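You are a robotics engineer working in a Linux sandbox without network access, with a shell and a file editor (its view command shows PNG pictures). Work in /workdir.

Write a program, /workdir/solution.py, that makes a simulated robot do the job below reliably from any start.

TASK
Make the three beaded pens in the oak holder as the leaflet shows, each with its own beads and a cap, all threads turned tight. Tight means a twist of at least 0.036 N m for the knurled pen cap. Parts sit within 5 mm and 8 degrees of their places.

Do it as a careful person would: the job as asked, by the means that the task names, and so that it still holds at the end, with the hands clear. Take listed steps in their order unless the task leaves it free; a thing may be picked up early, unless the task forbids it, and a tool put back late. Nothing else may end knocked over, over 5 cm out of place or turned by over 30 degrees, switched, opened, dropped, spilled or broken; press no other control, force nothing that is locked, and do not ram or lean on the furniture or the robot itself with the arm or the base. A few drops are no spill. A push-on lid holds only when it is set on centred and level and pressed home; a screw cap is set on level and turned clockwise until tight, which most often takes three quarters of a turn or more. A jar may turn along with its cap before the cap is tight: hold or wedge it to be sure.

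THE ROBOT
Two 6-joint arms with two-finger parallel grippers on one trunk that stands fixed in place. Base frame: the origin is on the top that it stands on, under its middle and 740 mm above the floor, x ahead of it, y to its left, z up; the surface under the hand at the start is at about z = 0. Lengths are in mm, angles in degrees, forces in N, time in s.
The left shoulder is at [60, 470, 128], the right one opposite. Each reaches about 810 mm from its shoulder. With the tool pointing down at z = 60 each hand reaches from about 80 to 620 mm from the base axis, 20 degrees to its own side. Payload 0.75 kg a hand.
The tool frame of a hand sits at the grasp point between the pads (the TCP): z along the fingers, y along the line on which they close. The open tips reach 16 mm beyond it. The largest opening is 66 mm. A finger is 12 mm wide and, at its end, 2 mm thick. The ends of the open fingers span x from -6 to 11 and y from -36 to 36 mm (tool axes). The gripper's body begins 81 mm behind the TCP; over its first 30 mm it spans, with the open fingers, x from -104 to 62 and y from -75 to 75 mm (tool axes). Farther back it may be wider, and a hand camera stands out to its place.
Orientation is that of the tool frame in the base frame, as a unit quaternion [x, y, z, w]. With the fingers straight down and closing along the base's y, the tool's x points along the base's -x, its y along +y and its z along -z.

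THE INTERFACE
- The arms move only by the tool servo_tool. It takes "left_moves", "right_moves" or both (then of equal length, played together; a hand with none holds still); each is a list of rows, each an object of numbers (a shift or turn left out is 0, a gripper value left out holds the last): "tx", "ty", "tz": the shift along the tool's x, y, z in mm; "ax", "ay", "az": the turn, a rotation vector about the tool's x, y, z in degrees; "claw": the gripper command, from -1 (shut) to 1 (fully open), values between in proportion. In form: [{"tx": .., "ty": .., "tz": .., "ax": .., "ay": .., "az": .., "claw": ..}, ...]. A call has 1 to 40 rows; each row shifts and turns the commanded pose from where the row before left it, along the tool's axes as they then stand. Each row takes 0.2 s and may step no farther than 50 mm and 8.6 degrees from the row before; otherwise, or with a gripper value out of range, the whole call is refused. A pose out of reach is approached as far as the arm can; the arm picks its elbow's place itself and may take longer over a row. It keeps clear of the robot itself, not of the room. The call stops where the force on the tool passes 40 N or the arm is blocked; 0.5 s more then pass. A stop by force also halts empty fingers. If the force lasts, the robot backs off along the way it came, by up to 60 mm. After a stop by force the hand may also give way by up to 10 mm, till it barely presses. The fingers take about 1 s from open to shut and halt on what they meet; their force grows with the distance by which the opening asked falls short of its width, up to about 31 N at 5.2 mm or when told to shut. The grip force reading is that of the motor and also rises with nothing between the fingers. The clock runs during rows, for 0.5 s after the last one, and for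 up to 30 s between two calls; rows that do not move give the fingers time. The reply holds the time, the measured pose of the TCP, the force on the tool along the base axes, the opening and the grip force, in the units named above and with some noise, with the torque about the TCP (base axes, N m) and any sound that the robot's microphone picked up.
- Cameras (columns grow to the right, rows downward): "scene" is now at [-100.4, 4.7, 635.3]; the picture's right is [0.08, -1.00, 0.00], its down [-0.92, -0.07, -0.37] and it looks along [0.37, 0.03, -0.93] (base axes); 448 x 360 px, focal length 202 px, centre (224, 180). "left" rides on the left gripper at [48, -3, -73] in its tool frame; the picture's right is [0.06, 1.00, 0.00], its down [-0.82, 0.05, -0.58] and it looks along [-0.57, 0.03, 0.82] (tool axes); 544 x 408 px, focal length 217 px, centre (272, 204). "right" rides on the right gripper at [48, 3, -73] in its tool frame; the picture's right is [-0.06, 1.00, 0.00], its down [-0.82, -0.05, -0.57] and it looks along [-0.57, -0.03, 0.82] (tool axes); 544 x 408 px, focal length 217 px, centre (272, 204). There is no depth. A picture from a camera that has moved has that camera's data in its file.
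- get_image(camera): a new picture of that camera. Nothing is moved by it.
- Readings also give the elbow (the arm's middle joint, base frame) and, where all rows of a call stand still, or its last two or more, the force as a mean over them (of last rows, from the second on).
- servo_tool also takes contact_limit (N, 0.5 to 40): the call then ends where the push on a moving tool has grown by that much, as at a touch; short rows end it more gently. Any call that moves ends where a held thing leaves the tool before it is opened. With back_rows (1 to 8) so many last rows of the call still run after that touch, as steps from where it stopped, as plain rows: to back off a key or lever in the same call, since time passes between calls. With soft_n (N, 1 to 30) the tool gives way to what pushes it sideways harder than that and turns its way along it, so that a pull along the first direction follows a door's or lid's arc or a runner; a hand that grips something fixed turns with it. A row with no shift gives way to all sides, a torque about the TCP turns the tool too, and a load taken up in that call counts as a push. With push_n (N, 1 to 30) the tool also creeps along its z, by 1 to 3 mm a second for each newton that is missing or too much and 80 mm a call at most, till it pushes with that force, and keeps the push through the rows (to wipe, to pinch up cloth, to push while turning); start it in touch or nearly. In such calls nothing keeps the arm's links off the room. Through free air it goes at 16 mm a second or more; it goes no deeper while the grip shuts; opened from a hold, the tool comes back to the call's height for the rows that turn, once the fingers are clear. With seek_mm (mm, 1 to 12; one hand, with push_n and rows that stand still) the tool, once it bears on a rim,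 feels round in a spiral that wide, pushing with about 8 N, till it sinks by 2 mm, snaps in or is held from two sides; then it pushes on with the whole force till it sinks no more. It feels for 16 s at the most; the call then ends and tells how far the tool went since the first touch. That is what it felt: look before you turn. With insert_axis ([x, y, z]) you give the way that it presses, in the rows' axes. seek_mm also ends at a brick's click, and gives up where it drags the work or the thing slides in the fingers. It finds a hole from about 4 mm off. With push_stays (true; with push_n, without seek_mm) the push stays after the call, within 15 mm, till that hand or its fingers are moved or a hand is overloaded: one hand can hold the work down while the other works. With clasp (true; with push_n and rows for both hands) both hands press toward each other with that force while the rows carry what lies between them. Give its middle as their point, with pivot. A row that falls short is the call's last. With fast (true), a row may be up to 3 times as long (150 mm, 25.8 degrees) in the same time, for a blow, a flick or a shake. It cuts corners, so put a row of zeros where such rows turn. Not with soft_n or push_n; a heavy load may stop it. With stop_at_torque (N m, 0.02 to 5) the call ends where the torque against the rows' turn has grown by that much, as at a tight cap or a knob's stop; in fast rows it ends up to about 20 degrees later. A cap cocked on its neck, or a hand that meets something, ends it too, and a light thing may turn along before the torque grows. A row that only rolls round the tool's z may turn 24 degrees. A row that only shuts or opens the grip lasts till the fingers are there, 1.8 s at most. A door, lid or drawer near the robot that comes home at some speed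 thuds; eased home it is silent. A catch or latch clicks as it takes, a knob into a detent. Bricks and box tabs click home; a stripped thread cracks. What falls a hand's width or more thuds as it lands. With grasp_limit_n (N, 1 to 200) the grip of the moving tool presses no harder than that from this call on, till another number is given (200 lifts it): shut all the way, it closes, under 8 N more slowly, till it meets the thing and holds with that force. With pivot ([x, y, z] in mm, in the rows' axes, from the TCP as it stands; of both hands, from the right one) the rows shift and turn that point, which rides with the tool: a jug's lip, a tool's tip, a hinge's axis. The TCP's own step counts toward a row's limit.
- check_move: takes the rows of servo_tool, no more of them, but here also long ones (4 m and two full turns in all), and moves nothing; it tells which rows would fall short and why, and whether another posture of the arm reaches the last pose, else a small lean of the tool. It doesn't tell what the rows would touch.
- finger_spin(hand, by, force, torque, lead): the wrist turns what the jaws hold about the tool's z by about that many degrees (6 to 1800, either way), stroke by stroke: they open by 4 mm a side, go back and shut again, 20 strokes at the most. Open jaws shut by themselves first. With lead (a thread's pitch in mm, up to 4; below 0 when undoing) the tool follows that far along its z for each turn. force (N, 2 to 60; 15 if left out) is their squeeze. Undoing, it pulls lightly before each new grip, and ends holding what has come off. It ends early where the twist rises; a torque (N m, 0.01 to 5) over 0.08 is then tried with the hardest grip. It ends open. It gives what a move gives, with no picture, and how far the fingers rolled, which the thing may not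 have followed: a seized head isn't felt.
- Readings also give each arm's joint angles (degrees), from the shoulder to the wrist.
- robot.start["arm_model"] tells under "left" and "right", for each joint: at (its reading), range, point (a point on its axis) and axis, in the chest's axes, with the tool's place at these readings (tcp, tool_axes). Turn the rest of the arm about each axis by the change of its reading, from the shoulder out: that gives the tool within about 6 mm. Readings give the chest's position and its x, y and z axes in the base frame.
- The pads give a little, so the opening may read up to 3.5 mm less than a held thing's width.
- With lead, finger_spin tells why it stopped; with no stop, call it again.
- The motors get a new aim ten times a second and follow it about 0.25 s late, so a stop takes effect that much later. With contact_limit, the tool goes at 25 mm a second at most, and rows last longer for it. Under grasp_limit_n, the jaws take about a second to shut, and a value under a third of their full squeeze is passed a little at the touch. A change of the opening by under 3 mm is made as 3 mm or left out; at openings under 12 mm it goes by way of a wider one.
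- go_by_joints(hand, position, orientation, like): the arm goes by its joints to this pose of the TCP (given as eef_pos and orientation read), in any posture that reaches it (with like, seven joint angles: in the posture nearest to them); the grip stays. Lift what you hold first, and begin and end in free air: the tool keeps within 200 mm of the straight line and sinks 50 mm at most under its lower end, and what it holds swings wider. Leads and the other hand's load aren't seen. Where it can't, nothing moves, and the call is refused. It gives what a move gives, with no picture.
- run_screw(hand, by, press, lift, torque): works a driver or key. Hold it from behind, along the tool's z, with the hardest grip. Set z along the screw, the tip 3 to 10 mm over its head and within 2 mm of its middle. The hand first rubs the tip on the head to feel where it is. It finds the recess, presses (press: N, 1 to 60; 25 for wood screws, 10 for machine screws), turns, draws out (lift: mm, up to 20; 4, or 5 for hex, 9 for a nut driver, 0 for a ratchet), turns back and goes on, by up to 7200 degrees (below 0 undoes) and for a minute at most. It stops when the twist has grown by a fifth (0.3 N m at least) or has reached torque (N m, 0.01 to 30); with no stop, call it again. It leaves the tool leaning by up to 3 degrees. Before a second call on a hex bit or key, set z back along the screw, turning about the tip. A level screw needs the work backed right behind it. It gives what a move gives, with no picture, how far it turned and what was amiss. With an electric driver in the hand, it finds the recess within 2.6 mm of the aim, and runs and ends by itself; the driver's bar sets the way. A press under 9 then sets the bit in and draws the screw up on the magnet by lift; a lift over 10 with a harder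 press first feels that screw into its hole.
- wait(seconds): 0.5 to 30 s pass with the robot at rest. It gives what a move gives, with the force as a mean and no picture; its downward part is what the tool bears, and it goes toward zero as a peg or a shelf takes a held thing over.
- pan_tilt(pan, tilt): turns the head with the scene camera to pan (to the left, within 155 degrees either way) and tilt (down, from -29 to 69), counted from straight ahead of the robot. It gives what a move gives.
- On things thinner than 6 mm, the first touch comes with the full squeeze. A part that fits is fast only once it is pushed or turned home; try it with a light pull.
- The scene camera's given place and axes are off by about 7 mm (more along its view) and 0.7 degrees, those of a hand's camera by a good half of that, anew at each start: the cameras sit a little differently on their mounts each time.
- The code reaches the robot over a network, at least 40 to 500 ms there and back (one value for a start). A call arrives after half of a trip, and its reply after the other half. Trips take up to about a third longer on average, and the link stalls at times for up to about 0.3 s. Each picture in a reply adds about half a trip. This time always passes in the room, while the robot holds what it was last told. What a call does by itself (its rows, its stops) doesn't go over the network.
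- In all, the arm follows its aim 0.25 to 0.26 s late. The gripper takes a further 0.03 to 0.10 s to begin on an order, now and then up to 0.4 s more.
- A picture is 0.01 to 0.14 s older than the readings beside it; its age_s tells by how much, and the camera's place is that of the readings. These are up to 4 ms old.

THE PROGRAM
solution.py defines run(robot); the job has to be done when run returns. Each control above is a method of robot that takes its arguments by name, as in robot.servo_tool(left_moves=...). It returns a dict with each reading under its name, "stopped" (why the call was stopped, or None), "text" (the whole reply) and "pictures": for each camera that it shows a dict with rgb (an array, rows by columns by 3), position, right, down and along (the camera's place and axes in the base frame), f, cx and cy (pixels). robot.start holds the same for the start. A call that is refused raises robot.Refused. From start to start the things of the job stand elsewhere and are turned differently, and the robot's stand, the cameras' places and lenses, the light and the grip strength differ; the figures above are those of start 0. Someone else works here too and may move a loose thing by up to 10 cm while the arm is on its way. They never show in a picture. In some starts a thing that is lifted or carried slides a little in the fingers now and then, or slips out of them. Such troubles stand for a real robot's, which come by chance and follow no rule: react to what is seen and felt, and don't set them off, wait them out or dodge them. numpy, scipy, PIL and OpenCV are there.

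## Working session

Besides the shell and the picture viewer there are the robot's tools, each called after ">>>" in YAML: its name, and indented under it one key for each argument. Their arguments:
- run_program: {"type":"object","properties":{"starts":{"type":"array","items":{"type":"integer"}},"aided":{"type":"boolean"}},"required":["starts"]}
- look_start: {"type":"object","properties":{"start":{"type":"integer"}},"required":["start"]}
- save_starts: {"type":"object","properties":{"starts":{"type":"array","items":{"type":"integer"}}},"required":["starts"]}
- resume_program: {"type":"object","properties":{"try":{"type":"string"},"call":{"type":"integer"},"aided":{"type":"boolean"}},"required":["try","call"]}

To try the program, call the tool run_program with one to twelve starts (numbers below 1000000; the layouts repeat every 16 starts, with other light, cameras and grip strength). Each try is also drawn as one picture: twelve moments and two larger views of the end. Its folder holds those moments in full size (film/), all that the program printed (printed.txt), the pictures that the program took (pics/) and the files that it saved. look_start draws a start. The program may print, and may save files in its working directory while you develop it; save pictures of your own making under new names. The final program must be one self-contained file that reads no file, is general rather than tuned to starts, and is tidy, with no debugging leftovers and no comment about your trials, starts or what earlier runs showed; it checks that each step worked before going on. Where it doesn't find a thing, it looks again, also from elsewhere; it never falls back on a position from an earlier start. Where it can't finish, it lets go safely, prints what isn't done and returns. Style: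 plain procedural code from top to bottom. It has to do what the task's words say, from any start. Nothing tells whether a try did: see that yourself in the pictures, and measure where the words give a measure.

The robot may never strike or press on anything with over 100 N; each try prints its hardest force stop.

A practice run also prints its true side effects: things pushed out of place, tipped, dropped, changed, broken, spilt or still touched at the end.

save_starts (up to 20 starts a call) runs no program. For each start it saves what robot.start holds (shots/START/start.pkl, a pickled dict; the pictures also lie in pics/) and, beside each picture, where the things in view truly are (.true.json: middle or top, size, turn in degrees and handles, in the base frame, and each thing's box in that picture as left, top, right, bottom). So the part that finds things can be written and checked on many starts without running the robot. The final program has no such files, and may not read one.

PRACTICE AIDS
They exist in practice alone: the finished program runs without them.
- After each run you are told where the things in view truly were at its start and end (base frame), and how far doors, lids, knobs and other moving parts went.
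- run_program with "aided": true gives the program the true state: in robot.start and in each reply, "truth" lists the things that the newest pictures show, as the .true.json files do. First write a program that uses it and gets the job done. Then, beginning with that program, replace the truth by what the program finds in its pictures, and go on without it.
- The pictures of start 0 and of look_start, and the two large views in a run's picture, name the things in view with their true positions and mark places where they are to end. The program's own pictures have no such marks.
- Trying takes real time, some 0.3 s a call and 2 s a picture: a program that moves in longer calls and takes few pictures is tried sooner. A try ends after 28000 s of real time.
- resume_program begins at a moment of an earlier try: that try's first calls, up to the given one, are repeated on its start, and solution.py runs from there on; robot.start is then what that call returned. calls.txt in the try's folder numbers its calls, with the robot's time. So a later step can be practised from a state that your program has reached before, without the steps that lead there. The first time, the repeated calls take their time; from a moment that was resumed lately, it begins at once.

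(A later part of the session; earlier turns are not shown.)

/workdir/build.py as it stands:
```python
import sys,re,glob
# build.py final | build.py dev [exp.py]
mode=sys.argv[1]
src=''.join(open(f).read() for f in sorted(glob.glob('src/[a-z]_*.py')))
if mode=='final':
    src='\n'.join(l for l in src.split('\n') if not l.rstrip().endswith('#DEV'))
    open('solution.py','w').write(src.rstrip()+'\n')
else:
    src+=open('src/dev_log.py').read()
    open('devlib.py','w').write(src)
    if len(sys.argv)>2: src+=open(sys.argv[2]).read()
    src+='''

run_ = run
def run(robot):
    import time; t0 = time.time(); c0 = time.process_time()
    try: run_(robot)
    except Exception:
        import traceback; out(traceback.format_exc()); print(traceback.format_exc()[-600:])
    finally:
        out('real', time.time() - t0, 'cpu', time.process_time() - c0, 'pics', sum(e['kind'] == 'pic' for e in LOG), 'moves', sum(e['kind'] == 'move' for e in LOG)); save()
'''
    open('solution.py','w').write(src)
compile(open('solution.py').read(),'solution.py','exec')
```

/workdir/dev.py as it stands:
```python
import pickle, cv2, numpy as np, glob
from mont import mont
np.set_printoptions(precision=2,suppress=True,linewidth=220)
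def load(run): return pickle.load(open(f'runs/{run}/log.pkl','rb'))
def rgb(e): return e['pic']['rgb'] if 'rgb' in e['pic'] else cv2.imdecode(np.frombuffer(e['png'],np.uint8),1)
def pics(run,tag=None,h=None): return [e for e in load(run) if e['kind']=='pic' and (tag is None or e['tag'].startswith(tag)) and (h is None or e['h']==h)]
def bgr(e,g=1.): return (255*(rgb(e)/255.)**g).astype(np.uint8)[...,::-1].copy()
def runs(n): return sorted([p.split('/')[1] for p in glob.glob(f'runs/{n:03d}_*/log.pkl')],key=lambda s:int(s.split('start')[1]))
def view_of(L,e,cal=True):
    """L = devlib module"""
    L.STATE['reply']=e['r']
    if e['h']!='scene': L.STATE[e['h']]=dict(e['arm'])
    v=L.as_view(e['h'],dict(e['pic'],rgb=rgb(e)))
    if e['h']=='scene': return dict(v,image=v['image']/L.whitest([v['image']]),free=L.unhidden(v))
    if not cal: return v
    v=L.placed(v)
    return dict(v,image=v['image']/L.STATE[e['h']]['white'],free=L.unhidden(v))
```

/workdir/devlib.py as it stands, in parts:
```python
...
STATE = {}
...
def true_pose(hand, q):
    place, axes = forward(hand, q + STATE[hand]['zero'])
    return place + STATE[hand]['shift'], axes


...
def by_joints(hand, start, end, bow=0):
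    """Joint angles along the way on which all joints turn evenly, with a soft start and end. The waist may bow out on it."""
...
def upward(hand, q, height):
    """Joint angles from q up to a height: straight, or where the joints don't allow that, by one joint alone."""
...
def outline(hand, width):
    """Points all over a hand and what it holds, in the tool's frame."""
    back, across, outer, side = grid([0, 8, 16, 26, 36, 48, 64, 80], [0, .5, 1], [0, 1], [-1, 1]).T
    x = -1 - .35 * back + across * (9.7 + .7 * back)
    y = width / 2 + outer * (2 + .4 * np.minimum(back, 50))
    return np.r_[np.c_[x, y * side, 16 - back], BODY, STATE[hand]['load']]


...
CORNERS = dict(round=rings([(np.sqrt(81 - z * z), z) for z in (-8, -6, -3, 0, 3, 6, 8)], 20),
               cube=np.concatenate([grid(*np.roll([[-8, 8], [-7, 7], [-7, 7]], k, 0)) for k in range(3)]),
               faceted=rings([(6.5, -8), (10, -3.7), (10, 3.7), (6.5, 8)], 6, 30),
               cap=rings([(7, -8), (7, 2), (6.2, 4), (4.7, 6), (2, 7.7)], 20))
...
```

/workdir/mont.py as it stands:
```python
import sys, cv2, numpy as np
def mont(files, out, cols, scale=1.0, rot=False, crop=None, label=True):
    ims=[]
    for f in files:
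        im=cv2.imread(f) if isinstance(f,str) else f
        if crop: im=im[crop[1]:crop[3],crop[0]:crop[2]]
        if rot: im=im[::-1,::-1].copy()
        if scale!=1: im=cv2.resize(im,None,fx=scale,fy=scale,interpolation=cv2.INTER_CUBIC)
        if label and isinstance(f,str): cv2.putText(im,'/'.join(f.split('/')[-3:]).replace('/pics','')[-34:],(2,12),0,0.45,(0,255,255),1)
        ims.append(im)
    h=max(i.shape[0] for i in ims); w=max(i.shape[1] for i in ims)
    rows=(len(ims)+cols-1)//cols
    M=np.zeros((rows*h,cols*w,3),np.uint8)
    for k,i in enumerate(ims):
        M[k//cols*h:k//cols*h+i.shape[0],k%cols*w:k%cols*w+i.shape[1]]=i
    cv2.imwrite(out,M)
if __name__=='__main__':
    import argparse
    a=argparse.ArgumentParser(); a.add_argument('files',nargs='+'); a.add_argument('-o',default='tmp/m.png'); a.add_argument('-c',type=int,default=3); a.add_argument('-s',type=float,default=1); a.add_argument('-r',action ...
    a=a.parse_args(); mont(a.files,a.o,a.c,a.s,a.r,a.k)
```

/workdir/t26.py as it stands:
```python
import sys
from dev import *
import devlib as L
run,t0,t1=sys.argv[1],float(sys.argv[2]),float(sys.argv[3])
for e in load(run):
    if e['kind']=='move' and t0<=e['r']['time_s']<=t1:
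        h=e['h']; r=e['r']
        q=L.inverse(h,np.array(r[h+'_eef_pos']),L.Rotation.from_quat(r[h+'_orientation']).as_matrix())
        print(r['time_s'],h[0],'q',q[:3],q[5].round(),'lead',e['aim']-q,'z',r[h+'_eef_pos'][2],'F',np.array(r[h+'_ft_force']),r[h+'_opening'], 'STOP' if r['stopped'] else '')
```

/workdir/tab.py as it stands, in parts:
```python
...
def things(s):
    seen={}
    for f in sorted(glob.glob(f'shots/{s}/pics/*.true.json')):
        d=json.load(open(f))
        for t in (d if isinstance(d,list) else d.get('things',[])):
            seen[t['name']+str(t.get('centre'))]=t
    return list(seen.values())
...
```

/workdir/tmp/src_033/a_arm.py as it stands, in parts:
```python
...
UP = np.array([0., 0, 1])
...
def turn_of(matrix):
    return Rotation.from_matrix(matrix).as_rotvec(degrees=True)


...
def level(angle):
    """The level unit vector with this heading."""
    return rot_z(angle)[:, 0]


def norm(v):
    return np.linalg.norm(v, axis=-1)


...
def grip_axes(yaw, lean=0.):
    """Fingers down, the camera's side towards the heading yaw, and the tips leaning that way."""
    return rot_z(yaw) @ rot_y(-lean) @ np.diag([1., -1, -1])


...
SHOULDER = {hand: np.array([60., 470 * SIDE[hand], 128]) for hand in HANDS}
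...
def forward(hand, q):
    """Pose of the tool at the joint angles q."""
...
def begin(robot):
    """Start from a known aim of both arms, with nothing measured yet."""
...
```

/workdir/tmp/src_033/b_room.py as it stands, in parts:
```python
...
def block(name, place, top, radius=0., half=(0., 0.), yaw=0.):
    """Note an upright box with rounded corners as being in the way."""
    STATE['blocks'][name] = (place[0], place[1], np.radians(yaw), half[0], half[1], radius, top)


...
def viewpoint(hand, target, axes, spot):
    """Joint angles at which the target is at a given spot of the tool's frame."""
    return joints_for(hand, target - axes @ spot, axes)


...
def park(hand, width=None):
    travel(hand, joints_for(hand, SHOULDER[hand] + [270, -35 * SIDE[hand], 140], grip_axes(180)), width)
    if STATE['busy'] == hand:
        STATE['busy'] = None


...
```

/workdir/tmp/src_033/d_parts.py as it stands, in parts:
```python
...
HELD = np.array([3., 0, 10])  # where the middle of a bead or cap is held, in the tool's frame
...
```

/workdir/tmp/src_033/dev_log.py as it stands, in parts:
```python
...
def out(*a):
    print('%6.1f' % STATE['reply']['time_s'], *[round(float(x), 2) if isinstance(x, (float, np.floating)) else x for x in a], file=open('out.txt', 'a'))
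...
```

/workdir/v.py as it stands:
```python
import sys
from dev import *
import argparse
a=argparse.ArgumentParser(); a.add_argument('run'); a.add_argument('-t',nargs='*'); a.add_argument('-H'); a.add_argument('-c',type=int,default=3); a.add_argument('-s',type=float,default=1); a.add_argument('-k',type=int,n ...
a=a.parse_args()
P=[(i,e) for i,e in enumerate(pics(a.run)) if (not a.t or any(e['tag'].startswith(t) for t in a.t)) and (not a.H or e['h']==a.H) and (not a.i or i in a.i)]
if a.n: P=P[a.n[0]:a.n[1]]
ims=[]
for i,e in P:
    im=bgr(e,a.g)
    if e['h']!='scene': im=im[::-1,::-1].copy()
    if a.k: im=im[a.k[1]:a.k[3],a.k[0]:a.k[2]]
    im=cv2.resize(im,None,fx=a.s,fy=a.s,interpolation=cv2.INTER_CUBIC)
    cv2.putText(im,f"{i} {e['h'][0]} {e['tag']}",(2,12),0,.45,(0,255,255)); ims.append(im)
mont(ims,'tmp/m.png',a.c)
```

```bash
cd /workdir; cat > t27.py <<'E'
import sys
from dev import *
for run in runs(int(sys.argv[1])):
    last=None; s=run+': '
    for e in pics(run):
        T=[t for t in e['truth'] or [] if 'holder' in t['name']]
        if T:
            h=np.r_[T[0]['centre'][:2],T[0]['yaw']]
            if last is not None and (np.abs(h-last)>[2.5,2.5,2.5]).any(): s+=' | %d %s %s'%(e['r']['time_s'],e['tag'],(h-last).astype(int))
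            if last is None or (np.abs(h-last)>[2.5,2.5,2.5]).any(): last=h
    print(s[:700])
E
python t27.py 33; grep -h 'stroke ' runs/033_start0/out.txt | awk '$1<1900' | cut -c1-110,200-400 | head -24; grep -h plan runs/033_start0/out.txt
```

```text
033_start0:  | 895 rod teal black [-19 -14   0]
033_start1:  | 2016 find cap [ 0  3 -1]
033_start3:  | 395 rod pink purple [ -9 -19 -14]
033_start4:  | 2865 is on cap [1 3 2]
033_start5: 
033_start6:  | 1468 rod pink cap [ -9  24 -11] | 1473 rod pink cap [ -9 -22   7] | 1477 holder [-14 -18  -3]
033_start7: 
033_start8: 
033_start9: 
033_start12: 
1156.4 stroke 100 spot [ 1.7 -0.  11.4] [ 3.25 -0.31 10.68] 12.9 9.7 [] 0.08 0.11
1174.1 stroke 200 spot [ 3.44  0.97 10.29] [ 4.07 -0.26  9.79] 12.9 9.7 [] 0.1 0.13
1193.7 stroke 300 spot [ 2.22  0.15 10.69] [ 3.03 -0.11 10.2 ] 12.9 9.7 [] 0.09 0.12
1213.5 stroke 400 spot [ 2.58  0.   11.79] [ 2.98 -0.21 11.8 ] 12.9 9.7 [] 0.09 0.08
1235.5 stroke 500 spot [1.73 0.41 8.89] [2.3  0.38 9.1 ] 13.1 9.7 [] 0.07 0.08
1257.8 stroke 600 spot [ 2.59 -0.46  9.19] [ 3.65 -0.1   8.92] 13.1 9.7 [] 0.07 0.1
1279.6 stroke 700 spot [ 1.44  0.14 11.89] [ 2.23 -0.18 11.78] 13.1 9.7 [] 0.1 0.1
1299.6 stroke 800 spot [ 1.68 -0.32 11.49] [ 2.38 -0.02 11.48] 12.7 9.7 [] 0.06 0.04
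1319.4 stroke 900 spot [ 2.35 -0.01 11.39] [ 3.09  0.03 10.9 ] 12.9 9.7 [] 0.12 0.03
1339.1 stroke 1000 spot [ 1.47 -0.2   6.98] [ 2.19 -0.17  6.68] 13.1 9.7 [] 0.13 0.1
1361.5 stroke 1100 spot [2.36 0.35 9.58] [ 3.19 -0.55  9.41] 12.9 9.7 [([326.0, -29.0, 75.0], 69.0, 1), ([326.
1383.9 stroke 1200 spot [1.46 0.05 9.58] [ 1.57 -0.51 10.19] 12.9 9.7 [([326.0, -29.0, 75.0], 68.0, 1), ([326.
1404.6 stroke 1300 spot [2.36 0.32 9.49] [ 3.98 -1.38  9.36] 13.1 9.4 [([326.0, -29.0, 76.0], 31.0, 1), ([326.
1427.2 stroke 1400 spot [ 2.93  0.84 10.57] [ 3.78 -1.25 10.5 ] 13.1 9.7 [([326.0, -28.0, 75.0], -26.0, 2), ([
1445.5 stroke 1500 spot [ 2.54  0.93 12.89] [ 2.38 -1.77 13.1 ] 13.1 9.4 [([326.0, -28.0, 75.0], -42.0, 2), ([
1465.8 stroke 1600 spot [2.12 0.77 9.69] [ 2.64 -1.64 10.4 ] 13.1 9.7 [([326.0, -28.0, 75.0], -80.0, 2), ([326
1486.2 stroke 1700 spot [ 2.42  0.26 10.69] [ 3.45 -1.49 10.19] 13.1 9.7 [([326.0, -28.0, 76.0], -128.0, 1), (
1511.1 stroke 1800 spot [ 2.45  0.19 11.99] [ 1.78 -1.06 12.51] 13.1 9.7 [([326.0, -28.0, 76.0], -168.0, 2), (
1529.4 stroke 1900 spot [ 2.58  0.22 10.59] [ 4.24 -1.25 10.21] 13.1 9.7 [([326.0, -28.0, 76.0], 120.0, 1), ([
1549.8 stroke 2000 spot [1.22 0.69 8.59] [ 0.78 -2.    9.07] 13.1 9.4 [([326.0, -28.0, 76.0], 84.0, 2), ([326.
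1720.7 stroke 100 spot [ 1.99 -0.42 11.69] [ 3.56 -0.46 11.5 ] 12.7 9.7 [] 0.23 0.12
1738.3 stroke 200 spot [ 3.24  0.68 11.09] [ 2.09 -0.87 10.91] 12.9 9.7 [] 0.18 0.15
1758.0 stroke 300 spot [ 0.98  0.55 13.61] [ 0.57 -0.76 13.89] 13.1 9.7 [] 0.2 0.12
1777.6 stroke 400 spot [ 2.6   0.25 11.39] [ 2.92 -0.85 10.9 ] 13.1 9.7 [] 0.18 0.22
1104.4 plan right lean 0.0 yaw -60.0 11 left [  45.43   31.31  100.82   97.03   48.75 -128.09]
1668.5 plan right lean 0.0 yaw -70.0 11 left [  43.14   35.41   92.87   86.16   58.11 -123.26]
2034.8 plan right lean 0.0 yaw -60.0 11 left [  52.01   26.42  110.19  106.65   44.94 -135.35]
2517.8 plan right lean 0.0 yaw -60.0 11 left [  59.96   22.5   117.62  118.19   41.27 -142.96]
3052.8 plan right lean -8.0 yaw -70.0 11 left [  56.43   25.58  111.79  102.44   48.82 -135.17]
```

```bash
cd /workdir; cat > t28.py <<'E'
import sys,re,glob
for f in sorted(glob.glob('runs/%03d_*/out.txt'%int(sys.argv[1]))):
    print(f); s=''
    for l in open(f):
        w=l.split()
        if len(w)<2: continue
        if w[1]=='peck' and w[2]=='cap' and s: print(s); s=''
        if w[1]=='plan': s+=' ['+w[2][0]+' '+w[4]+' n'+w[7]+']'
        if w[1]=='stroke': s+=' %d'%round(100*float(w[int(sys.argv[2])]))
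    print(s)
E
python t28.py 33 -2
```

```text
runs/033_start0/out.txt
 [r 0.0 n11] 8 10 9 9 7 7 10 6 12 13 16 18 16 21 23 21 22 16 21 21 [r 0.0 n11] 23 18 20 18 23 24 23 17 19 16 25
 [r 0.0 n11] 8 12 8 8 7 10 8 9 12 11 16 22 22 26 24 17
 [r 0.0 n11] 10 8 9 10 12 10 10 9 10 6 17 18 22 23 20 15 23 26 22 18 [r -8.0 n11] 26 19 23 17
runs/033_start1/out.txt
 [r 8.0 n11] 13 11 12 15 12 12 13 10 13 13 17 22 19 28 20 27 25 29 24
 [l 0.0 n11] 12 16 14 13 13 11 14 12 13 18 18 28 24 31 23 28
 [l 0.0 n11] 14 7 9 12 13 9 12 11 14 13 19 25 26 27 22
runs/033_start12/out.txt
 [l 0.0 n11] 15 12 13 14 16 12 16 14 9 12 20 27 25 25
 [l 0.0 n11] 12 12 13 13 15 17 16 13 16 13 22 27 25 28 26
 [l -8.0 n11] 21 17 [l -8.0 n11] 13 14 13 13 10 15 17 15 21 27 24 27 27 26
runs/033_start3/out.txt
 [l -8.0 n11] 13 14 10 12 15 11 13 12 12 13 23 25 29 26
 [l 0.0 n11] 10 8 9 12 10 12 [l 0.0 n11] 12 12 15 9 [l 0.0 n11] 21 19 26
 [l 0.0 n11] 8 10 13 11 12 9 13 12 11 12 22 27 27 26 23 28 25
runs/033_start4/out.txt
 [r -22.0 n11] 18 20 16 19 17 16 17 45 [l -29.0 n11] 15 11 19 [l -29.0 n11] 23 25 21 21 21 24 22 22 22 26 24 [l -29.0 n11] 26 20 29 19 20 24 8 25
 [l -8.0 n11] 9 10 [l -8.0 n11] 13 13 15 10 12 8 12 13 [l -8.0 n11] 20 [l -8.0 n11] [l -8.0 n11] 24 21
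 [l 0.0 n11] [l 0.0 n11] 6 9 9 16 12 12 10 13 14 13 16 21 17 24 14 26 29 19 22 22 [l 8.0 n11] 19 21 19 18 23 18 23 22 27 24 26 25 20 21
runs/033_start5/out.txt
 [l 8.0 n11] 11 13 11 14 14 11 18 12 15 14 19 27 26 22 20 20
 [r 0.0 n11] 12 9 12 [r 0.0 n11] 11 7 7 9 6 9 5 16 19 18 [r 0.0 n11] 24 21 28 14 23 18 18 25 25 23 22
 [r -15.0 n10] 15 6 8 12 14 12 8 8 9 14 11 14 22 28 24 24 15 24 23 24
runs/033_start6/out.txt

runs/033_start7/out.txt
 [r 0.0 n11] 8 8 11 12 12 11 10 10 14 8 13 22 20 20 14 22
 [r 0.0 n11] 11 13 13 14 11 12 9 11 11 6 16 [r 0.0 n11] 21 22 21 18 24 23 23 21 [r 0.0 n11] 28
 [r 0.0 n11] 12 9 11 9 14 13 12 14 10 15 16 24 22 20 19 21 20 23 22 22
runs/033_start8/out.txt
 [l 0.0 n11] 16 14 9 16 11 15 14 18 16 12 23 [l 0.0 n11] 31 27 27 27 29 32 33 26 31 25 30 22 32 28 32 28
 [l 0.0 n11] 10 11 13 12 14 14 13 11 14 9 20 26 28 26 30
 [l 0.0 n11] 10 13 14 9 15 12 13 12 12 10 21 23 26
runs/033_start9/out.txt
```

```bash
cd /workdir; python - <<'E'
from dev import *
for run in runs(33):
    last={}
    s=run+':'
    for e in pics(run):
        for t in e['truth'] or []:
            n=t['name']
            if 'board' in n or 'block' in n or 'brown' in n or 'leaflet' in n or 'stand' in n:
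                k=n if not 'brown' in n and not 'board' in n else None
                if 'board' in n: k=n+('L' if t['centre'][1]>0 else 'R')
                if k is None: continue
                h=np.r_[t['centre'],t['yaw']]
                if k in last and (np.abs(h-last[k])>3).any(): s+=' | %d %s %s'%(e['r']['time_s'],k,(h-last[k]).astype(int))
                if k not in last or (np.abs(h-last[k])>3).any(): last[k]=h
    print(s[:400])
print(sorted({t['name'] for e in pics('033_start6') for t in e['truth'] or []}))
E
grep -n -B1 -A1 -i thud runs/033_start6/calls.txt | cut -c1-200 | head; python v.py 033_start6 -t 'top red' 'hover red' -c 4 -g .8 -n 3 11 -s .75
```

```text
033_start0:
033_start1:
033_start3:
033_start4: | 1039 bead boardR [-6  0  0 -1]
033_start5:
033_start6: | 795 bead boardR [ -3 -35   0  -7]
033_start7:
033_start8:
033_start9:
033_start12:
['bead board', 'beaded pen leaflet', 'black round bead', 'blue cube bead', 'brown round bead', 'green faceted bead', 'knurled pen cap', 'oak pen holder', 'orange faceted bead', 'pen blank board', 'pink pen blank', 'pink round bead', 'purple pen blank', 'purple round bead', 'red faceted bead', 'teal pen blank', 'white cube bead', 'yellow cube bead', 'yellow tie-dyed t-shirt']
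```

View /workdir/tmp/m.png

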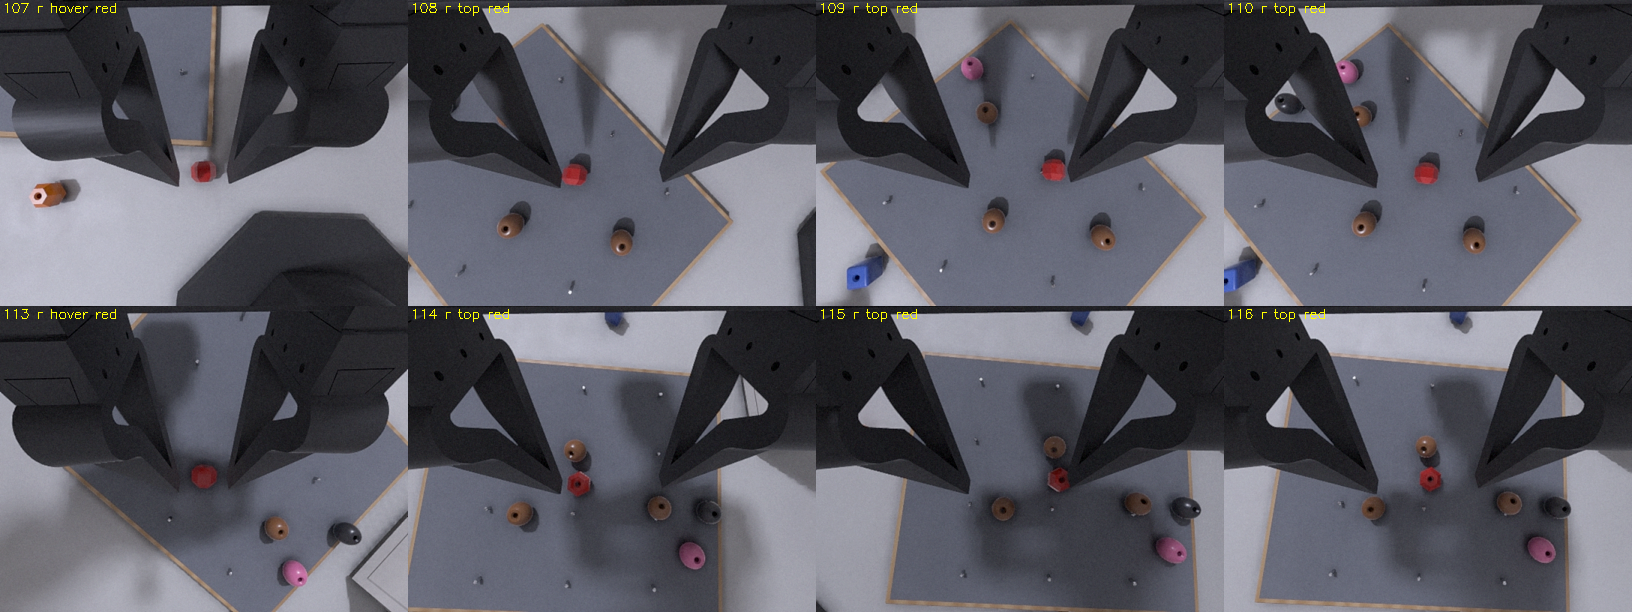

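```bash
cd /workdir; grep -n -E ' 7(7[4-9]|8[0-5])\.' runs/033_start6/calls.txt | cut -c1-250 | head; python - <<'E'
from dev import *
import devlib as L
LOG=load('033_start6')
e=[e for e in LOG if e['kind']=='pic' and e['r']['time_s']<775][-1]
L.STATE['right']=dict(e['arm']); L.STATE['right']['load']=L.HELD+L.CORNERS['cube']
a=np.array([53.47,7.39,126.68,-45.15,61.28,-57.86]); b=np.array([7.42,17.86,112.34,34.78,80.25,-142.61])
for H in (0,60,110):
  up,down=L.upward('right',a,H),L.upward('right',b,H)[::-1]
  R=L.by_joints('right',up[-1],down[0])
  print(H,len(R))
  if H==0:
   for q in R:
    p,ax=L.true_pose('right',q); pts=p+L.outline('right',18)@ax.T
    print(q.round(),p.round(),pts[:,2].min().round(),pts[pts[:,2].argmin()].round())
for t in e['truth']: print(t['name'],t['centre'])
E
```

```text
348:348 774.9 s servo_tool
349:349 776.6 s servo_tool
350:350 783.1 s servo_tool
351:351 785.4 s servo_tool
0 21
[ 52.   8. 126. -43.  62. -60.] [ 330. -315.   46.] 29.0 [ 340. -316.   29.]
[ 51.   8. 126. -40.  62. -63.] [ 328. -320.   43.] 25.0 [ 337. -322.   25.]
[ 49.   8. 125. -38.  63. -66.] [ 326. -326.   40.] 22.0 [ 334. -327.   22.]
[ 47.   9. 125. -35.  64. -69.] [ 323. -332.   37.] 18.0 [ 330. -333.   18.]
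[ 45.   9. 124. -31.  65. -73.] [ 319. -337.   33.] 14.0 [ 325. -339.   14.]
[ 43.  10. 123. -27.  66. -77.] [ 315. -342.   30.] 11.0 [ 319. -344.   11.]
[ 41.  10. 123. -23.  67. -81.] [ 311. -346.   27.] 7.0 [ 313. -347.    7.]
[ 38.  11. 122. -18.  68. -86.] [ 306. -349.   24.] 4.0 [ 307. -349.    4.]
[ 35.  12. 121. -13.  69. -92.] [ 302. -350.   22.] 2.0 [ 301. -349.    2.]
[ 32.  12. 120.  -8.  70. -97.] [ 298. -349.   20.] 1.0 [ 296. -347.    1.]
[  29.   13.  119.   -3.   71. -103.] [ 296. -346.   20.] 1.0 [ 302. -354.    1.]
[  26.   14.  118.    3.   73. -109.] [ 296. -343.   22.] 1.0 [ 300. -349.    1.]
[  23.   14.  117.    8.   74. -114.] [ 298. -339.   24.] 3.0 [ 301. -342.    3.]
[  20.   15.  116.   13.   75. -119.] [ 302. -334.   27.] 5.0 [ 304. -336.    5.]
[  18.   16.  116.   17.   76. -124.] [ 307. -330.   31.] 9.0 [ 308. -330.    9.]
[  15.   16.  115.   21.   77. -128.] [ 312. -327.   35.] 13.0 [ 313. -325.   13.]
[  13.   16.  114.   24.   78. -131.] [ 319. -324.   39.] 18.0 [ 320. -320.   18.]
[  12.   17.  114.   27.   78. -135.] [ 325. -322.   43.] 22.0 [ 326. -317.   22.]
[  10.   17.  113.   30.   79. -138.] [ 331. -320.   47.] 27.0 [ 332. -314.   27.]
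[   9.   18.  113.   32.   80. -140.] [ 337. -319.   51.] 31.0 [ 338. -312.   31.]
[   7.   18.  112.   35.   80. -143.] [ 343. -319.   55.] 35.0 [ 345. -310.   35.]
60 21
110 20
oak pen holder [370.0, -7.0, 23.0]
pink pen blank [341.0, -59.0, 74.0]
orange faceted bead [172.0, -268.0, 8.0]
teal pen blank [370.0, -7.0, 74.0]
red faceted bead [340.0, -316.0, 17.0]
black round bead [464.0, -270.0, 16.0]
purple pen blank [399.0, 46.0, 74.0]
pink round bead [454.0, -325.0, 16.0]
bead board [345.0, -280.0, 7.0]
brown round bead [415.0, -308.0, 16.0]
yellow tie-dyed t-shirt [306.0, 521.0, 34.0]
pen blank board [345.0, 230.0, 23.0]
beaded pen leaflet [603.0, -83.0, 133.0]
```

```bash
cd /workdir; python - <<'E'
from dev import *
import devlib as L
LOG=load('033_start6')
P=[e for e in LOG if e['kind']=='pic']
for t0 in (740,768,796,800):
    seen={}
    for e in P:
        if t0-10<e['r']['time_s']<=t0+1:
            for t in e['truth']:
                if 'bead' in t['name'] and 'leaflet' not in t['name'] and t['centre'][2]<60: seen[(t['name'][:10],tuple(t['centre']))]=(t['yaw'],t['tilt'])
    print(t0,sorted(seen.items()))
e=[e for e in P if e['r']['time_s']<775][-1]
L.STATE['right']=dict(e['arm']); L.STATE['right']['load']=L.HELD+L.CORNERS['cube']
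a=np.array([53.47,7.39,126.68,-45.15,61.28,-57.86]); b=np.array([7.42,17.86,112.34,34.78,80.25,-142.61])
for H in (60,110,180):
  up,down=L.upward('right',a,H),L.upward('right',b,H)[::-1]
  R=up[1:]+L.by_joints('right',up[-1],down[0])+down[1:]
  print(H,len(R),[int(L.true_pose('right',q)[0][2]) for q in R])
E
sed -n 350p runs/033_start6/calls.txt
```

```text
740 []
768 [(('bead board', (345.0, -280.0, 7.0)), (-90.0, 0)), (('black roun', (464.0, -270.0, 16.0)), (28.0, 0)), (('brown roun', (275.0, -307.0, 16.0)), (-90.0, 0)), (('brown roun', (345.0, -253.0, 16.0)), (-90.0, 0)), (('brown roun', (415.0, -308.0, 16.0)), (-90.0, 0)), (('orange fac', (172.0, -268.0, 8.0)), (-25.0, 180)), (('pink round', (454.0, -325.0, 16.0)), (-174.0, 0)), (('red facete', (340.0, -316.0, 17.0)), (-139.0, 83))]
796 [(('bead board', (342.0, -315.0, 7.0)), (-97.0, 0)), (('black roun', (452.0, -347.0, 16.0)), (-155.0, 180)), (('blue cube ', (385.0, -151.0, 8.0)), (-34.0, 0)), (('brown roun', (298.0, -338.0, 16.0)), (-77.0, 180)), (('brown roun', (343.0, -290.0, 17.0)), (-96.0, 32)), (('brown roun', (410.0, -341.0, 17.0)), (-71.0, 21)), (('orange fac', (172.0, -268.0, 8.0)), (-25.0, 180)), (('pink round', (434.0, -380.0, 16.0)), (-148.0, 180)), (('red facete', (345.0, -318.0, 16.0)), (-158.0, 0))]
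800 [(('bead board', (342.0, -315.0, 7.0)), (-97.0, 0)), (('black roun', (452.0, -347.0, 16.0)), (-155.0, 180)), (('blue cube ', (385.0, -151.0, 8.0)), (-34.0, 0)), (('brown roun', (298.0, -338.0, 16.0)), (-77.0, 180)), (('brown roun', (343.0, -290.0, 17.0)), (-96.0, 32)), (('brown roun', (410.0, -341.0, 17.0)), (-71.0, 21)), (('orange fac', (172.0, -268.0, 8.0)), (-25.0, 180)), (('pink round', (434.0, -380.0, 16.0)), (-148.0, 180)), (('red facete', (345.0, -318.0, 16.0)), (-158.0, 0))]
60 23 [60, 56, 53, 50, 46, 43, 39, 35, 32, 29, 28, 28, 28, 30, 33, 37, 40, 44, 48, 52, 56, 60, 55]
110 27 [68, 88, 108, 110, 106, 102, 98, 94, 90, 85, 81, 78, 76, 75, 76, 77, 80, 84, 88, 93, 97, 101, 105, 109, 95, 75, 55]
180 33 [68, 88, 108, 128, 148, 168, 180, 175, 171, 166, 161, 156, 151, 147, 144, 142, 142, 144, 147, 151, 156, 161, 166, 171, 175, 179, 175, 155, 135, 115, 95, 75, 55]
350 783.1 s servo_tool
```

```bash
cd /workdir; cat tab.py | head -30; python - <<'E'
from tab import things
import numpy as np
R=[]
for n in range(16):
    for t in things(n):
        t=t if isinstance(t,dict) else t[1]
        if 'bead' in t['name'] and 'board' not in t['name'] and 'leaflet' not in t['name'] or t['name'].endswith('cap'):
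            c=np.array(t['centre']); r=np.hypot(c[0]-60,abs(c[1])-470)
            if r<175: R.append((round(r),n,t['name'],t['centre'],t['tilt']))
for r in sorted(R): print(r)
E
grep -h -e TROUB -e 'no way' -e 'examine orange' runs/033_start9/out.txt | cut -c1-170 | head -8; grep -rh 'text:' runs/030_*/out.txt runs/02[6-9]_*/out.txt | grep -v heard | cut -c1-330 | sort | uniq | head; python v.py 033_start9 -t 'top orange' -c 3 -g .6 -n 0 3
```

```text
import json,glob,numpy as np
def things(s):
    seen={}
    for f in sorted(glob.glob(f'shots/{s}/pics/*.true.json')):
        d=json.load(open(f))
        for t in (d if isinstance(d,list) else d.get('things',[])):
            seen[t['name']+str(t.get('centre'))]=t
    return list(seen.values())
if __name__=='__main__':
  for s in range(16):
    T=things(s)
    H=[t for t in T if 'holder' in t['name']][0]
    a=np.radians(H['yaw']); c=np.array(H['centre'][:2])
    holes=[c+k*60*np.array([np.cos(a),np.sin(a)]) for k in(-1,0,1)]
    print(s,'H',c,H['yaw'],'dL',[int(np.linalg.norm(p-[60,470])) for p in holes],'dR',[int(np.linalg.norm(p-[60,-470])) for p in holes],
      'odd',[(t['name'].split()[0][:3]+t['name'].split()[1][:1],int(t['tilt'])) for t in T if 'bead' in t['name'] and t['tilt']!=0], 'caps',[(int(t['centre'][0]),int(t['centre'][1]),int(t['centre'][2]),int(t['tilt'])) for t in T if 'cap' in t['name']], len([t for t in T if t['name'].endswith('bead')]))
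(137, 5, 'green faceted bead', [122.0, -348.0, 8.0], 0)
(143, 1, 'green faceted bead', [174.0, -383.0, 8.0], 0)
(145, 3, 'knurled pen cap', [121.0, 339.0, 7.0], 90)
(152, 1, 'orange faceted bead', [130.0, -335.0, 8.0], 0)
(159, 3, 'orange faceted bead', [184.0, -370.0, 8.0], 0)
(159, 6, 'red faceted bead', [194.0, -384.0, 9.0], 90)
(159, 10, 'knurled pen cap', [215.0, 435.0, 16.0], 0)
(167, 7, 'red faceted bead', [192.0, -367.0, 9.0], 90)
(168, 3, 'red faceted bead', [130.0, -317.0, 8.0], 180)
(172, 12, 'knurled pen cap', [221.0, 409.0, 16.0], 0)
(172, 14, 'green faceted bead', [169.0, -337.0, 8.0], 0)
 610.1 examine orange [ 178.85 -449.45    8.  ] clear 1.06 colour 0.99 [0.05 0.07 1.  ] 0.7 [0. 0. 1.] ('err', array([-1.5 ,  0.98,  0.  ]), 180)
 610.1 no way: the right hand has no way to [ 179. -449.    8.]
 610.1 TROUBLE in put_on the right hand has no way to [ 179. -449.    8.]
 714.4 examine orange [ 178.85 -449.55    7.6 ] clear 1.06 colour 0.98 [0.05 0.07 1.  ] 0.69 [0. 0. 1.] ('err', array([-1.5 ,  0.88, -0.4 ]), 180)
 714.4 no way: the right hand has no way to [ 179. -450.    8.]
 714.4 TROUBLE in put_on the right hand has no way to [ 179. -450.    8.]
 821.2 examine orange [ 179.1 -449.6    8. ] clear 1.05 colour 0.98 [0.05 0.07 1.  ] 0.67 [0. 0. 1.] ('err', array([-1.25,  0.83,  0.  ]), 180)
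 821.2 no way: the right hand has no way to [ 179. -450.    8.]
 916.1    text: stopped in row 6 (left hand): the force on the tool passed its limit at 40 N (the readings are from after the stop); the commanded pose is now the measured one
 926.5    text: stopped in row 6 (right hand): the force on the tool passed its limit at 40 N (the readings are from after the stop); the commanded pose is now the measured one
1067.9    text: stopped in row 6 (right hand): the force on the tool passed its limit at 40 N (the readings are from after the stop); the commanded pose is now the measured one
1208.6    text: stopped in row 6 (right hand): the force on the tool passed its limit at 40 N (the readings are from after the stop); the commanded pose is now the measured one
1354.2    text: stopped in row 6 (left hand): the held thing left the tool; the commanded pose is now the measured one
1390.4    text: right hand out of reach, approached as far as the arm can: row 1 (row 1: the arm is stretched; short by 12.0 mm and 1.0 degrees)
1486.6    text: left hand out of reach, approached as far as the arm can: row 10 (row 10: the arm would meet the robot's body; short by 1.0 mm and 7.0 degrees)
1497.7    text: stopped in row 6 (right hand): the force on the tool passed its limit at 40 N (the readings are from after the stop); the commanded pose is now the measured one
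1639.9    text: stopped in row 6 (right hand): the force on the tool passed its limit at 40 N (the readings are from after the stop); the commanded pose is now the measured one
1761.0    text: stopped in row 26 (left hand): the held thing left the tool; the commanded pose is now the measured one
```

View /workdir/tmp/m.png

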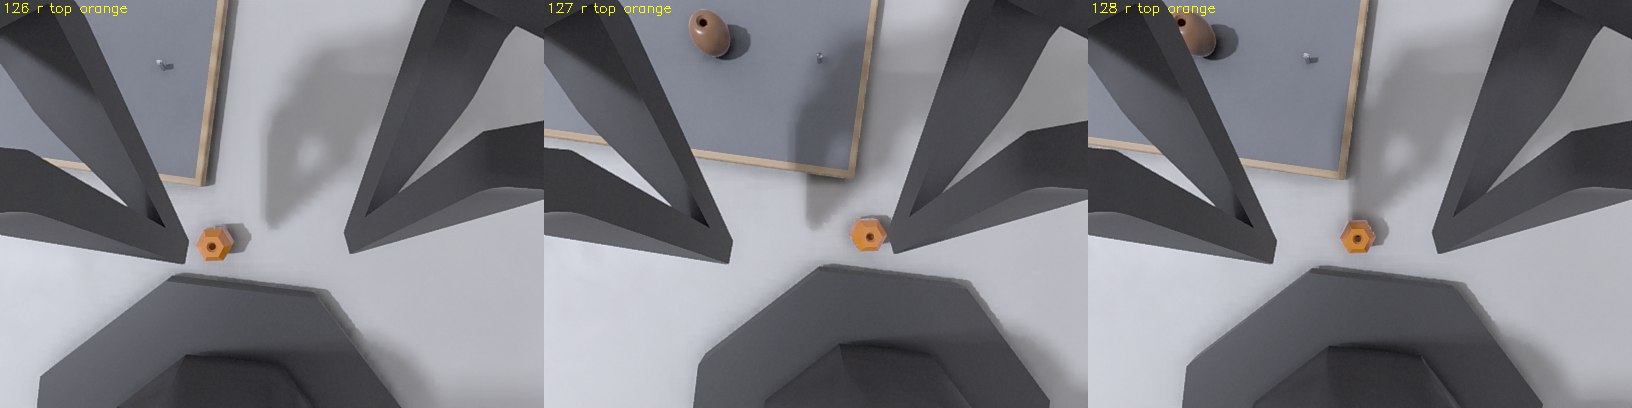

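```bash
cd /workdir; cat > exp.py <<'E'

def run(robot):
    begin(robot)
    hand = 'right'
    block('head pole', [0, 0], 700, 65)
    block(hand + ' shoulder', SHOULDER[hand], 190, 114)
    park(hand, 32)
    def check(q):
        p0, r0 = forward(hand, STATE[hand]['aim']); p1, r1 = forward(hand, q)
        qa = viewpoint(hand, SHOULDER[hand] * [1, 1, 0] + 230 * level(way) + z * UP, axes, HELD)
        rows = []
        for p, r in (forward(hand, qa), (p1, r1)):
            rows.append(dict(zip(('tx', 'ty', 'tz', 'ax', 'ay', 'az'), np.r_[r0.T @ (p - p0), turn_of(r0.T @ r)].tolist()))); p0, r0 = p, r
        return robot.check_move(right_moves=rows)['text']
    for way in (10, 55):
        for z in (8, 40):
            for rel, lean in ((165, 29), (165, 38), (195, 45), (150, 29), (120, 29), (0, -10), (0, -30), (90, 0)):
                axes = grip_axes(way + rel, lean)
                res = []
                for r in (160, 140, 130, 122, 116, 110, 104):
                    q = viewpoint(hand, SHOULDER[hand] * [1, 1, 0] + r * level(way) + z * UP, axes, HELD)
                    t = check(q)
                    pl, ax = forward(hand, q); pts = pl + outline(hand, 32) @ ax.T
                    d = norm(pts[:, :2] - SHOULDER[hand][:2])
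                    res.append('%d:%s(%d/%d)' % (r, 'body' if 'body' in t else 'short' if 'short' in t else 'ok', d[:96].min(), d[96:].min()))
                    if way == 10 and z == 8 and rel == 165 and lean == 29: out(t[:400])
                out(way, z, rel, lean, *res)
E
python build.py dev exp.py
```

```text
(no output)
```

>>> run_program:
  starts: [9]
  aided: true

```text
start 9: the program ran to its end; ended at 21 s after 227 calls; force stops 0; side effects: none; picture: runs/034_start9/film.png
truly, at the start (base frame, mm): oak pen holder middle [283.0, -85.0, 23.0], turned 26.0 degrees; pink pen blank middle [405.0, 120.0, 82.0], turned -90.0 degrees; purple round bead middle [343.0, -436.0, 16.0], turned -73.0 degrees; white cube bead middle [379.0, -392.0, 16.0], turned 64.0 degrees; teal pen blank middle [405.0, 240.0, 82.0], turned -90.0 degrees; yellow cube bead middle [312.0, -294.0, 16.0], turned 175.0 degrees; red faceted bead middle [246.0, -399.0, 16.0], turned -13.0 degrees; black round bead middle [469.0, -425.0, 16.0], turned 80.0 degrees; purple pen blank middle [405.0, 180.0, 82.0], turned -90.0 degrees; green faceted bead middle [281.0, -473.0, 8.0], turned 164.0 degrees; pink round bead middle [471.0, -233.0, 16.0], turned -32.0 degrees; blue cube bead middle [499.0, -368.0, 8.0], turned -101.0 degrees; pen blank board middle [345.0, 180.0, 23.0], turned -90.0 degrees; brown round bead middle [415.0, -357.0, 16.0], turned -90.0 degrees; brown round bead middle [345.0, -302.0, 16.0], turned -90.0 degrees; brown round bead middle [275.0, -357.0, 16.0], turned -90.0 degrees
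truly, at the end (base frame, mm): oak pen holder middle [283.0, -85.0, 23.0], turned 26.0 degrees; pink pen blank middle [405.0, 120.0, 82.0], turned -90.0 degrees; purple round bead middle [343.0, -436.0, 16.0], turned -73.0 degrees; white cube bead middle [379.0, -392.0, 16.0], turned 64.0 degrees; teal pen blank middle [405.0, 240.0, 82.0], turned -90.0 degrees; yellow cube bead middle [312.0, -294.0, 16.0], turned 175.0 degrees; red faceted bead middle [246.0, -399.0, 16.0], turned -13.0 degrees; black round bead middle [469.0, -425.0, 16.0], turned 80.0 degrees; purple pen blank middle [405.0, 180.0, 82.0], turned -90.0 degrees; green faceted bead middle [281.0, -473.0, 8.0], turned 164.0 degrees; blue cube bead middle [499.0, -368.0, 8.0], turned -101.0 degrees; pen blank board middle [345.0, 180.0, 23.0], turned -90.0 degrees; brown round bead middle [275.0, -357.0, 16.0], turned -90.0 degrees; brown round bead middle [415.0, -357.0, 16.0], turned -90.0 degrees; bead board middle [345.0, -330.0, 7.0], turned -90.0 degrees; brown round bead middle [345.0, -302.0, 16.0], turned -90.0 degrees
```

```bash
cd /workdir; cut -c1-330 runs/034_start9/out.txt | grep -v '^$' | head -60
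```

```text
   3.4 every row is in reach
   3.4 every row is in reach
   3.4 every row is in reach
   3.4 every row is in reach
   3.4 every row is in reach
   3.4 right hand would fall short: row 2 (row 2: the arm would meet the robot's body; short by 4.0 mm and 0.0 degrees; no clear posture reaches the last pose from here; it does with the tool turned by [-13.0, 1.0, 7.0] degrees about the base axes)
   3.4 right hand would fall short: row 2 (row 2: the arm would meet the robot's body; short by 9.0 mm and 0.0 degrees; no clear posture reaches the last pose from here)
   3.4 10 8 165 29 160:ok(148/146) 140:ok(128/126) 130:ok(118/116) 122:ok(110/108) 116:ok(104/102) 110:body(98/96) 104:body(92/90)
   3.4 10 8 165 38 160:ok(148/162) 140:ok(128/142) 130:ok(118/132) 122:ok(110/124) 116:ok(104/118) 110:ok(98/112) 104:body(92/106)
   3.4 10 8 195 45 160:ok(148/174) 140:ok(128/154) 130:ok(118/144) 122:ok(110/136) 116:ok(104/130) 110:ok(98/125) 104:body(92/119)
   3.4 10 8 150 29 160:ok(144/144) 140:ok(124/124) 130:ok(114/114) 122:ok(106/106) 116:body(100/100) 110:body(94/94) 104:body(88/88)
   3.4 10 8 120 29 160:ok(129/122) 140:body(109/105) 130:body(99/97) 122:body(92/91) 116:body(86/86) 110:body(80/82) 104:body(74/78)
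   3.4 10 8 0 -10 160:short(142/76) 140:short(122/56) 130:short(112/46) 122:short(104/39) 116:short(98/33) 110:short(92/27) 104:short(86/22)
   3.4 10 8 0 -30 160:short(154/128) 140:short(134/108) 130:short(124/98) 122:short(116/90) 116:short(110/84) 110:short(104/78) 104:short(98/73)
   3.4 10 8 90 0 160:ok(122/85) 140:body(102/65) 130:body(92/55) 122:body(84/47) 116:body(78/41) 110:body(72/35) 104:body(66/29)
   3.4 10 40 165 29 160:ok(148/146) 140:ok(128/126) 130:ok(118/116) 122:ok(110/108) 116:ok(104/102) 110:body(98/96) 104:body(92/90)
   3.4 10 40 165 38 160:ok(148/162) 140:ok(128/142) 130:ok(118/132) 122:ok(110/124) 116:body(104/118) 110:body(98/112) 104:body(92/106)
   3.4 10 40 195 45 160:ok(148/174) 140:ok(128/154) 130:ok(118/144) 122:body(110/136) 116:body(104/130) 110:body(98/125) 104:body(92/119)
   3.4 10 40 150 29 160:ok(144/144) 140:ok(124/124) 130:ok(114/114) 122:ok(106/106) 116:body(100/100) 110:body(94/94) 104:body(88/88)
   3.4 10 40 120 29 160:ok(129/122) 140:ok(109/105) 130:body(99/97) 122:body(92/91) 116:body(86/86) 110:body(80/82) 104:body(74/78)
   3.4 10 40 0 -10 160:short(142/76) 140:short(122/56) 130:short(112/46) 122:short(104/39) 116:short(98/33) 110:short(92/27) 104:short(86/22)
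   3.4 10 40 0 -30 160:short(154/128) 140:short(134/108) 130:short(124/98) 122:short(116/90) 116:short(110/84) 110:short(104/78) 104:short(98/73)
   3.4 10 40 90 0 160:ok(122/85) 140:body(102/65) 130:body(92/55) 122:body(84/47) 116:body(78/41) 110:body(72/35) 104:body(66/29)
   3.4 55 8 165 29 160:ok(148/146) 140:ok(128/126) 130:ok(118/116) 122:ok(110/108) 116:body(104/102) 110:body(98/96) 104:body(92/90)
   3.4 55 8 165 38 160:ok(148/162) 140:ok(128/142) 130:ok(118/132) 122:ok(110/124) 116:ok(104/118) 110:body(98/112) 104:body(92/106)
   3.4 55 8 195 45 160:ok(148/174) 140:ok(128/154) 130:ok(118/144) 122:ok(110/136) 116:ok(104/130) 110:ok(98/125) 104:ok(92/119)
   3.4 55 8 150 29 160:ok(144/144) 140:ok(124/124) 130:ok(114/114) 122:body(106/106) 116:body(100/100) 110:body(94/94) 104:body(88/88)
   3.4 55 8 120 29 160:ok(129/122) 140:body(109/105) 130:body(99/97) 122:body(92/91) 116:body(86/86) 110:body(80/82) 104:body(74/78)
   3.4 55 8 0 -10 160:short(142/76) 140:short(122/56) 130:short(112/46) 122:short(104/39) 116:short(98/33) 110:short(92/27) 104:short(86/22)
   3.4 55 8 0 -30 160:short(154/128) 140:short(134/108) 130:short(124/98) 122:short(116/90) 116:short(110/84) 110:short(104/78) 104:short(98/73)
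   3.4 55 8 90 0 160:ok(122/85) 140:body(102/65) 130:body(92/55) 122:body(84/47) 116:body(78/41) 110:body(72/35) 104:body(66/29)
   3.4 55 40 165 29 160:ok(148/146) 140:ok(128/126) 130:ok(118/116) 122:body(110/108) 116:body(104/102) 110:body(98/96) 104:body(92/90)
   3.4 55 40 165 38 160:ok(148/162) 140:ok(128/142) 130:ok(118/132) 122:body(110/124) 116:body(104/118) 110:body(98/112) 104:body(92/106)
   3.4 55 40 195 45 160:ok(148/174) 140:ok(128/154) 130:ok(118/144) 122:ok(110/136) 116:body(104/130) 110:body(98/125) 104:body(92/119)
   3.4 55 40 150 29 160:ok(144/144) 140:ok(124/124) 130:ok(114/114) 122:body(106/106) 116:body(100/100) 110:body(94/94) 104:body(88/88)
   3.4 55 40 120 29 160:ok(129/122) 140:body(109/105) 130:body(99/97) 122:body(92/91) 116:body(86/86) 110:body(80/82) 104:body(74/78)
   3.4 55 40 0 -10 160:short(142/76) 140:short(122/56) 130:short(112/46) 122:short(104/39) 116:short(98/33) 110:short(92/27) 104:short(86/22)
   3.4 55 40 0 -30 160:short(154/128) 140:short(134/108) 130:short(124/98) 122:short(116/90) 116:short(110/84) 110:short(104/78) 104:short(98/73)
   3.4 55 40 90 0 160:ok(122/85) 140:body(102/65) 130:body(92/55) 122:body(84/47) 116:body(78/41) 110:body(72/35) 104:body(66/29)
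   3.4 real 26.71 cpu 0.55 pics 0 moves 1
```

```bash
cd /workdir; python - <<'E'
from dev import *
import devlib as L
for run in runs(33):
    M=[];T=[]
    for e in load(run):
        if e['kind']=='move' and 'path' in e and len(e['path'])>=3 and e['r'][e['h']+'_opening']>20 and np.abs(e['path'][-1]-e['path'][0]).max()>0:
            M.append(e['path'][-1]-e['q']); T.append((e['r']['time_s'],e['h']))
    M=np.array(M); A=np.abs(M)
    print(run,len(M),'p99',np.percentile(A,99,0),'max',A.max(0),[ (T[k][0],T[k][1][0]) for k in np.where(A[:,0]>1)[0][:5]])
E
python t26.py 033_start3 1308 1345
```

```text
033_start0 332 p99 [0.33 0.61 0.8  0.65 0.62 0.51] max [0.47 0.63 0.95 0.8  0.67 0.79] []
033_start1 270 p99 [0.29 0.77 1.08 0.55 0.71 0.61] max [0.4  0.85 1.35 0.85 0.78 0.91] []
033_start3 325 p99 [1.17 0.89 1.19 0.79 0.63 0.87] max [1.3  1.47 1.95 1.01 1.26 1.23] [(1319.8, 'l'), (1338.7, 'l'), (1340.3, 'l'), (1342.2, 'l'), (1463.9, 'l')]
033_start4 611 p99 [0.52 0.83 1.21 0.75 0.74 0.77] max [0.63 1.7  2.87 1.1  1.38 1.52] []
033_start5 408 p99 [0.43 0.8  1.1  0.61 0.67 0.58] max [0.47 0.87 1.31 0.77 0.95 0.75] []
033_start6 368 p99 [0.59 0.72 1.03 0.72 0.72 0.74] max [0.97 1.14 1.59 1.37 0.8  1.08] []
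033_start7 370 p99 [0.98 0.78 0.99 1.11 0.74 0.92] max [1.48 1.04 1.38 1.68 0.98 1.46] [(2620.6, 'r'), (2737.9, 'r'), (2854.0, 'r'), (3388.8, 'r')]
033_start8 400 p99 [0.44 0.64 0.82 0.51 0.69 0.6 ] max [0.47 0.93 1.09 0.88 1.07 0.87] []
033_start9 248 p99 [0.38 0.6  0.81 0.46 0.56 0.54] max [0.5  0.86 0.87 0.51 0.69 0.85] []
033_start12 292 p99 [0.43 0.89 1.23 0.64 0.78 0.77] max [0.47 1.46 2.6  1.02 1.17 1.07] []
1309.3 l q [ 70.85  -4.82 137.58] 9.0 lead [ 0.   -0.04 -0.01  0.22  0.08 -0.4 ] z 51.7 F [ 1.7 -0.9  4.1] 66.0 
1311.6 l q [ 56.77  -5.31 138.33] -2.0 lead [-0.16 -0.19  0.04 -0.28 -0.23 -0.02] z 51.8 F [ 0.1 -1.9  2.8] 66.0 
1313.3 l q [ 64.15  -6.07 138.55] 4.0 lead [-0.07 -0.67 -0.05  0.15  0.17  0.  ] z 52.6 F [ 3.7 -5.1 -1.1] 66.0 
1319.8 l q [ 41.25  -1.34 141.31] 19.0 lead [-1.71  0.23  0.15  1.06 -0.03  0.43] z 39.2 F [ 0.6 -1.5  3. ] 31.9 
1322.2 l q [ 40.9    3.66 142.6 ] 17.0 lead [-1.57  0.14  0.18  1.    0.1   0.86] z 13.8 F [ 1.2 -2.3  7.8] 31.9 
1323.7 l q [ 41.68   3.58 142.52] 16.0 lead [-1.1  -0.44 -0.37  0.94  0.1   0.5 ] z 13.8 F [-0.8  1.9  0.1] 13.0 
1325.1 l q [ 42.54  -2.16 140.5 ] 17.0 lead [-1.17 -1.11 -0.37  0.89  0.52  1.22] z 43.4 F [ 0.  -0.2 -4.9] 13.0 
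1331.8 l q [ 72.18  12.28 118.7 ] -42.0 lead [-1.66  0.44 -0.76  0.79  0.55  0.5 ] z 53.5 F [ 0.  -0.3  2.3] 13.0 
1333.9 l q [ 71.92  16.48 119.79] -38.0 lead [-1.83  0.26 -0.72  0.73  0.94  0.07] z 23.0 F [-0.6  1.8  2.8] 13.0 
1335.8 l q [ 70.9   16.72 119.13] -39.0 lead [-2.16  0.28 -0.59  0.4   0.73  0.2 ] z 23.9 F [ 0.9 -1.4  3.9] 13.0 
1337.4 l q [ 71.92  16.8  119.14] -39.0 lead [-1.5  -0.65 -0.62  0.39  0.75  0.16] z 22.9 F [ 1.  -5.  -2.6] 31.9 
1338.7 l q [ 73.08  12.34 118.3 ] -42.0 lead [-1.64 -0.65 -1.55  0.83  1.1  -0.27] z 53.2 F [-0.2  1.  -5.4] 31.9 
1340.3 l q [ 70.66   1.06 129.56] -52.0 lead [-1.92 -0.79 -0.35  0.98  0.46 -0.19] z 56.4 F [ 1.2 -6.9 -2.2] 66.0 
1342.2 l q [ 67.51   9.89 117.32] -56.0 lead [-2.1   0.41 -1.46  0.68  1.06 -0.36] z 56.1 F [-2.7  6.   0.3] 66.0 
1343.9 l q [ 68.62   5.31 123.83] -55.0 lead [-1.42 -0.47 -0.85  0.62  0.95  0.51] z 56.1 F [ 3.9 -6.7 -2.2] 66.0 
```

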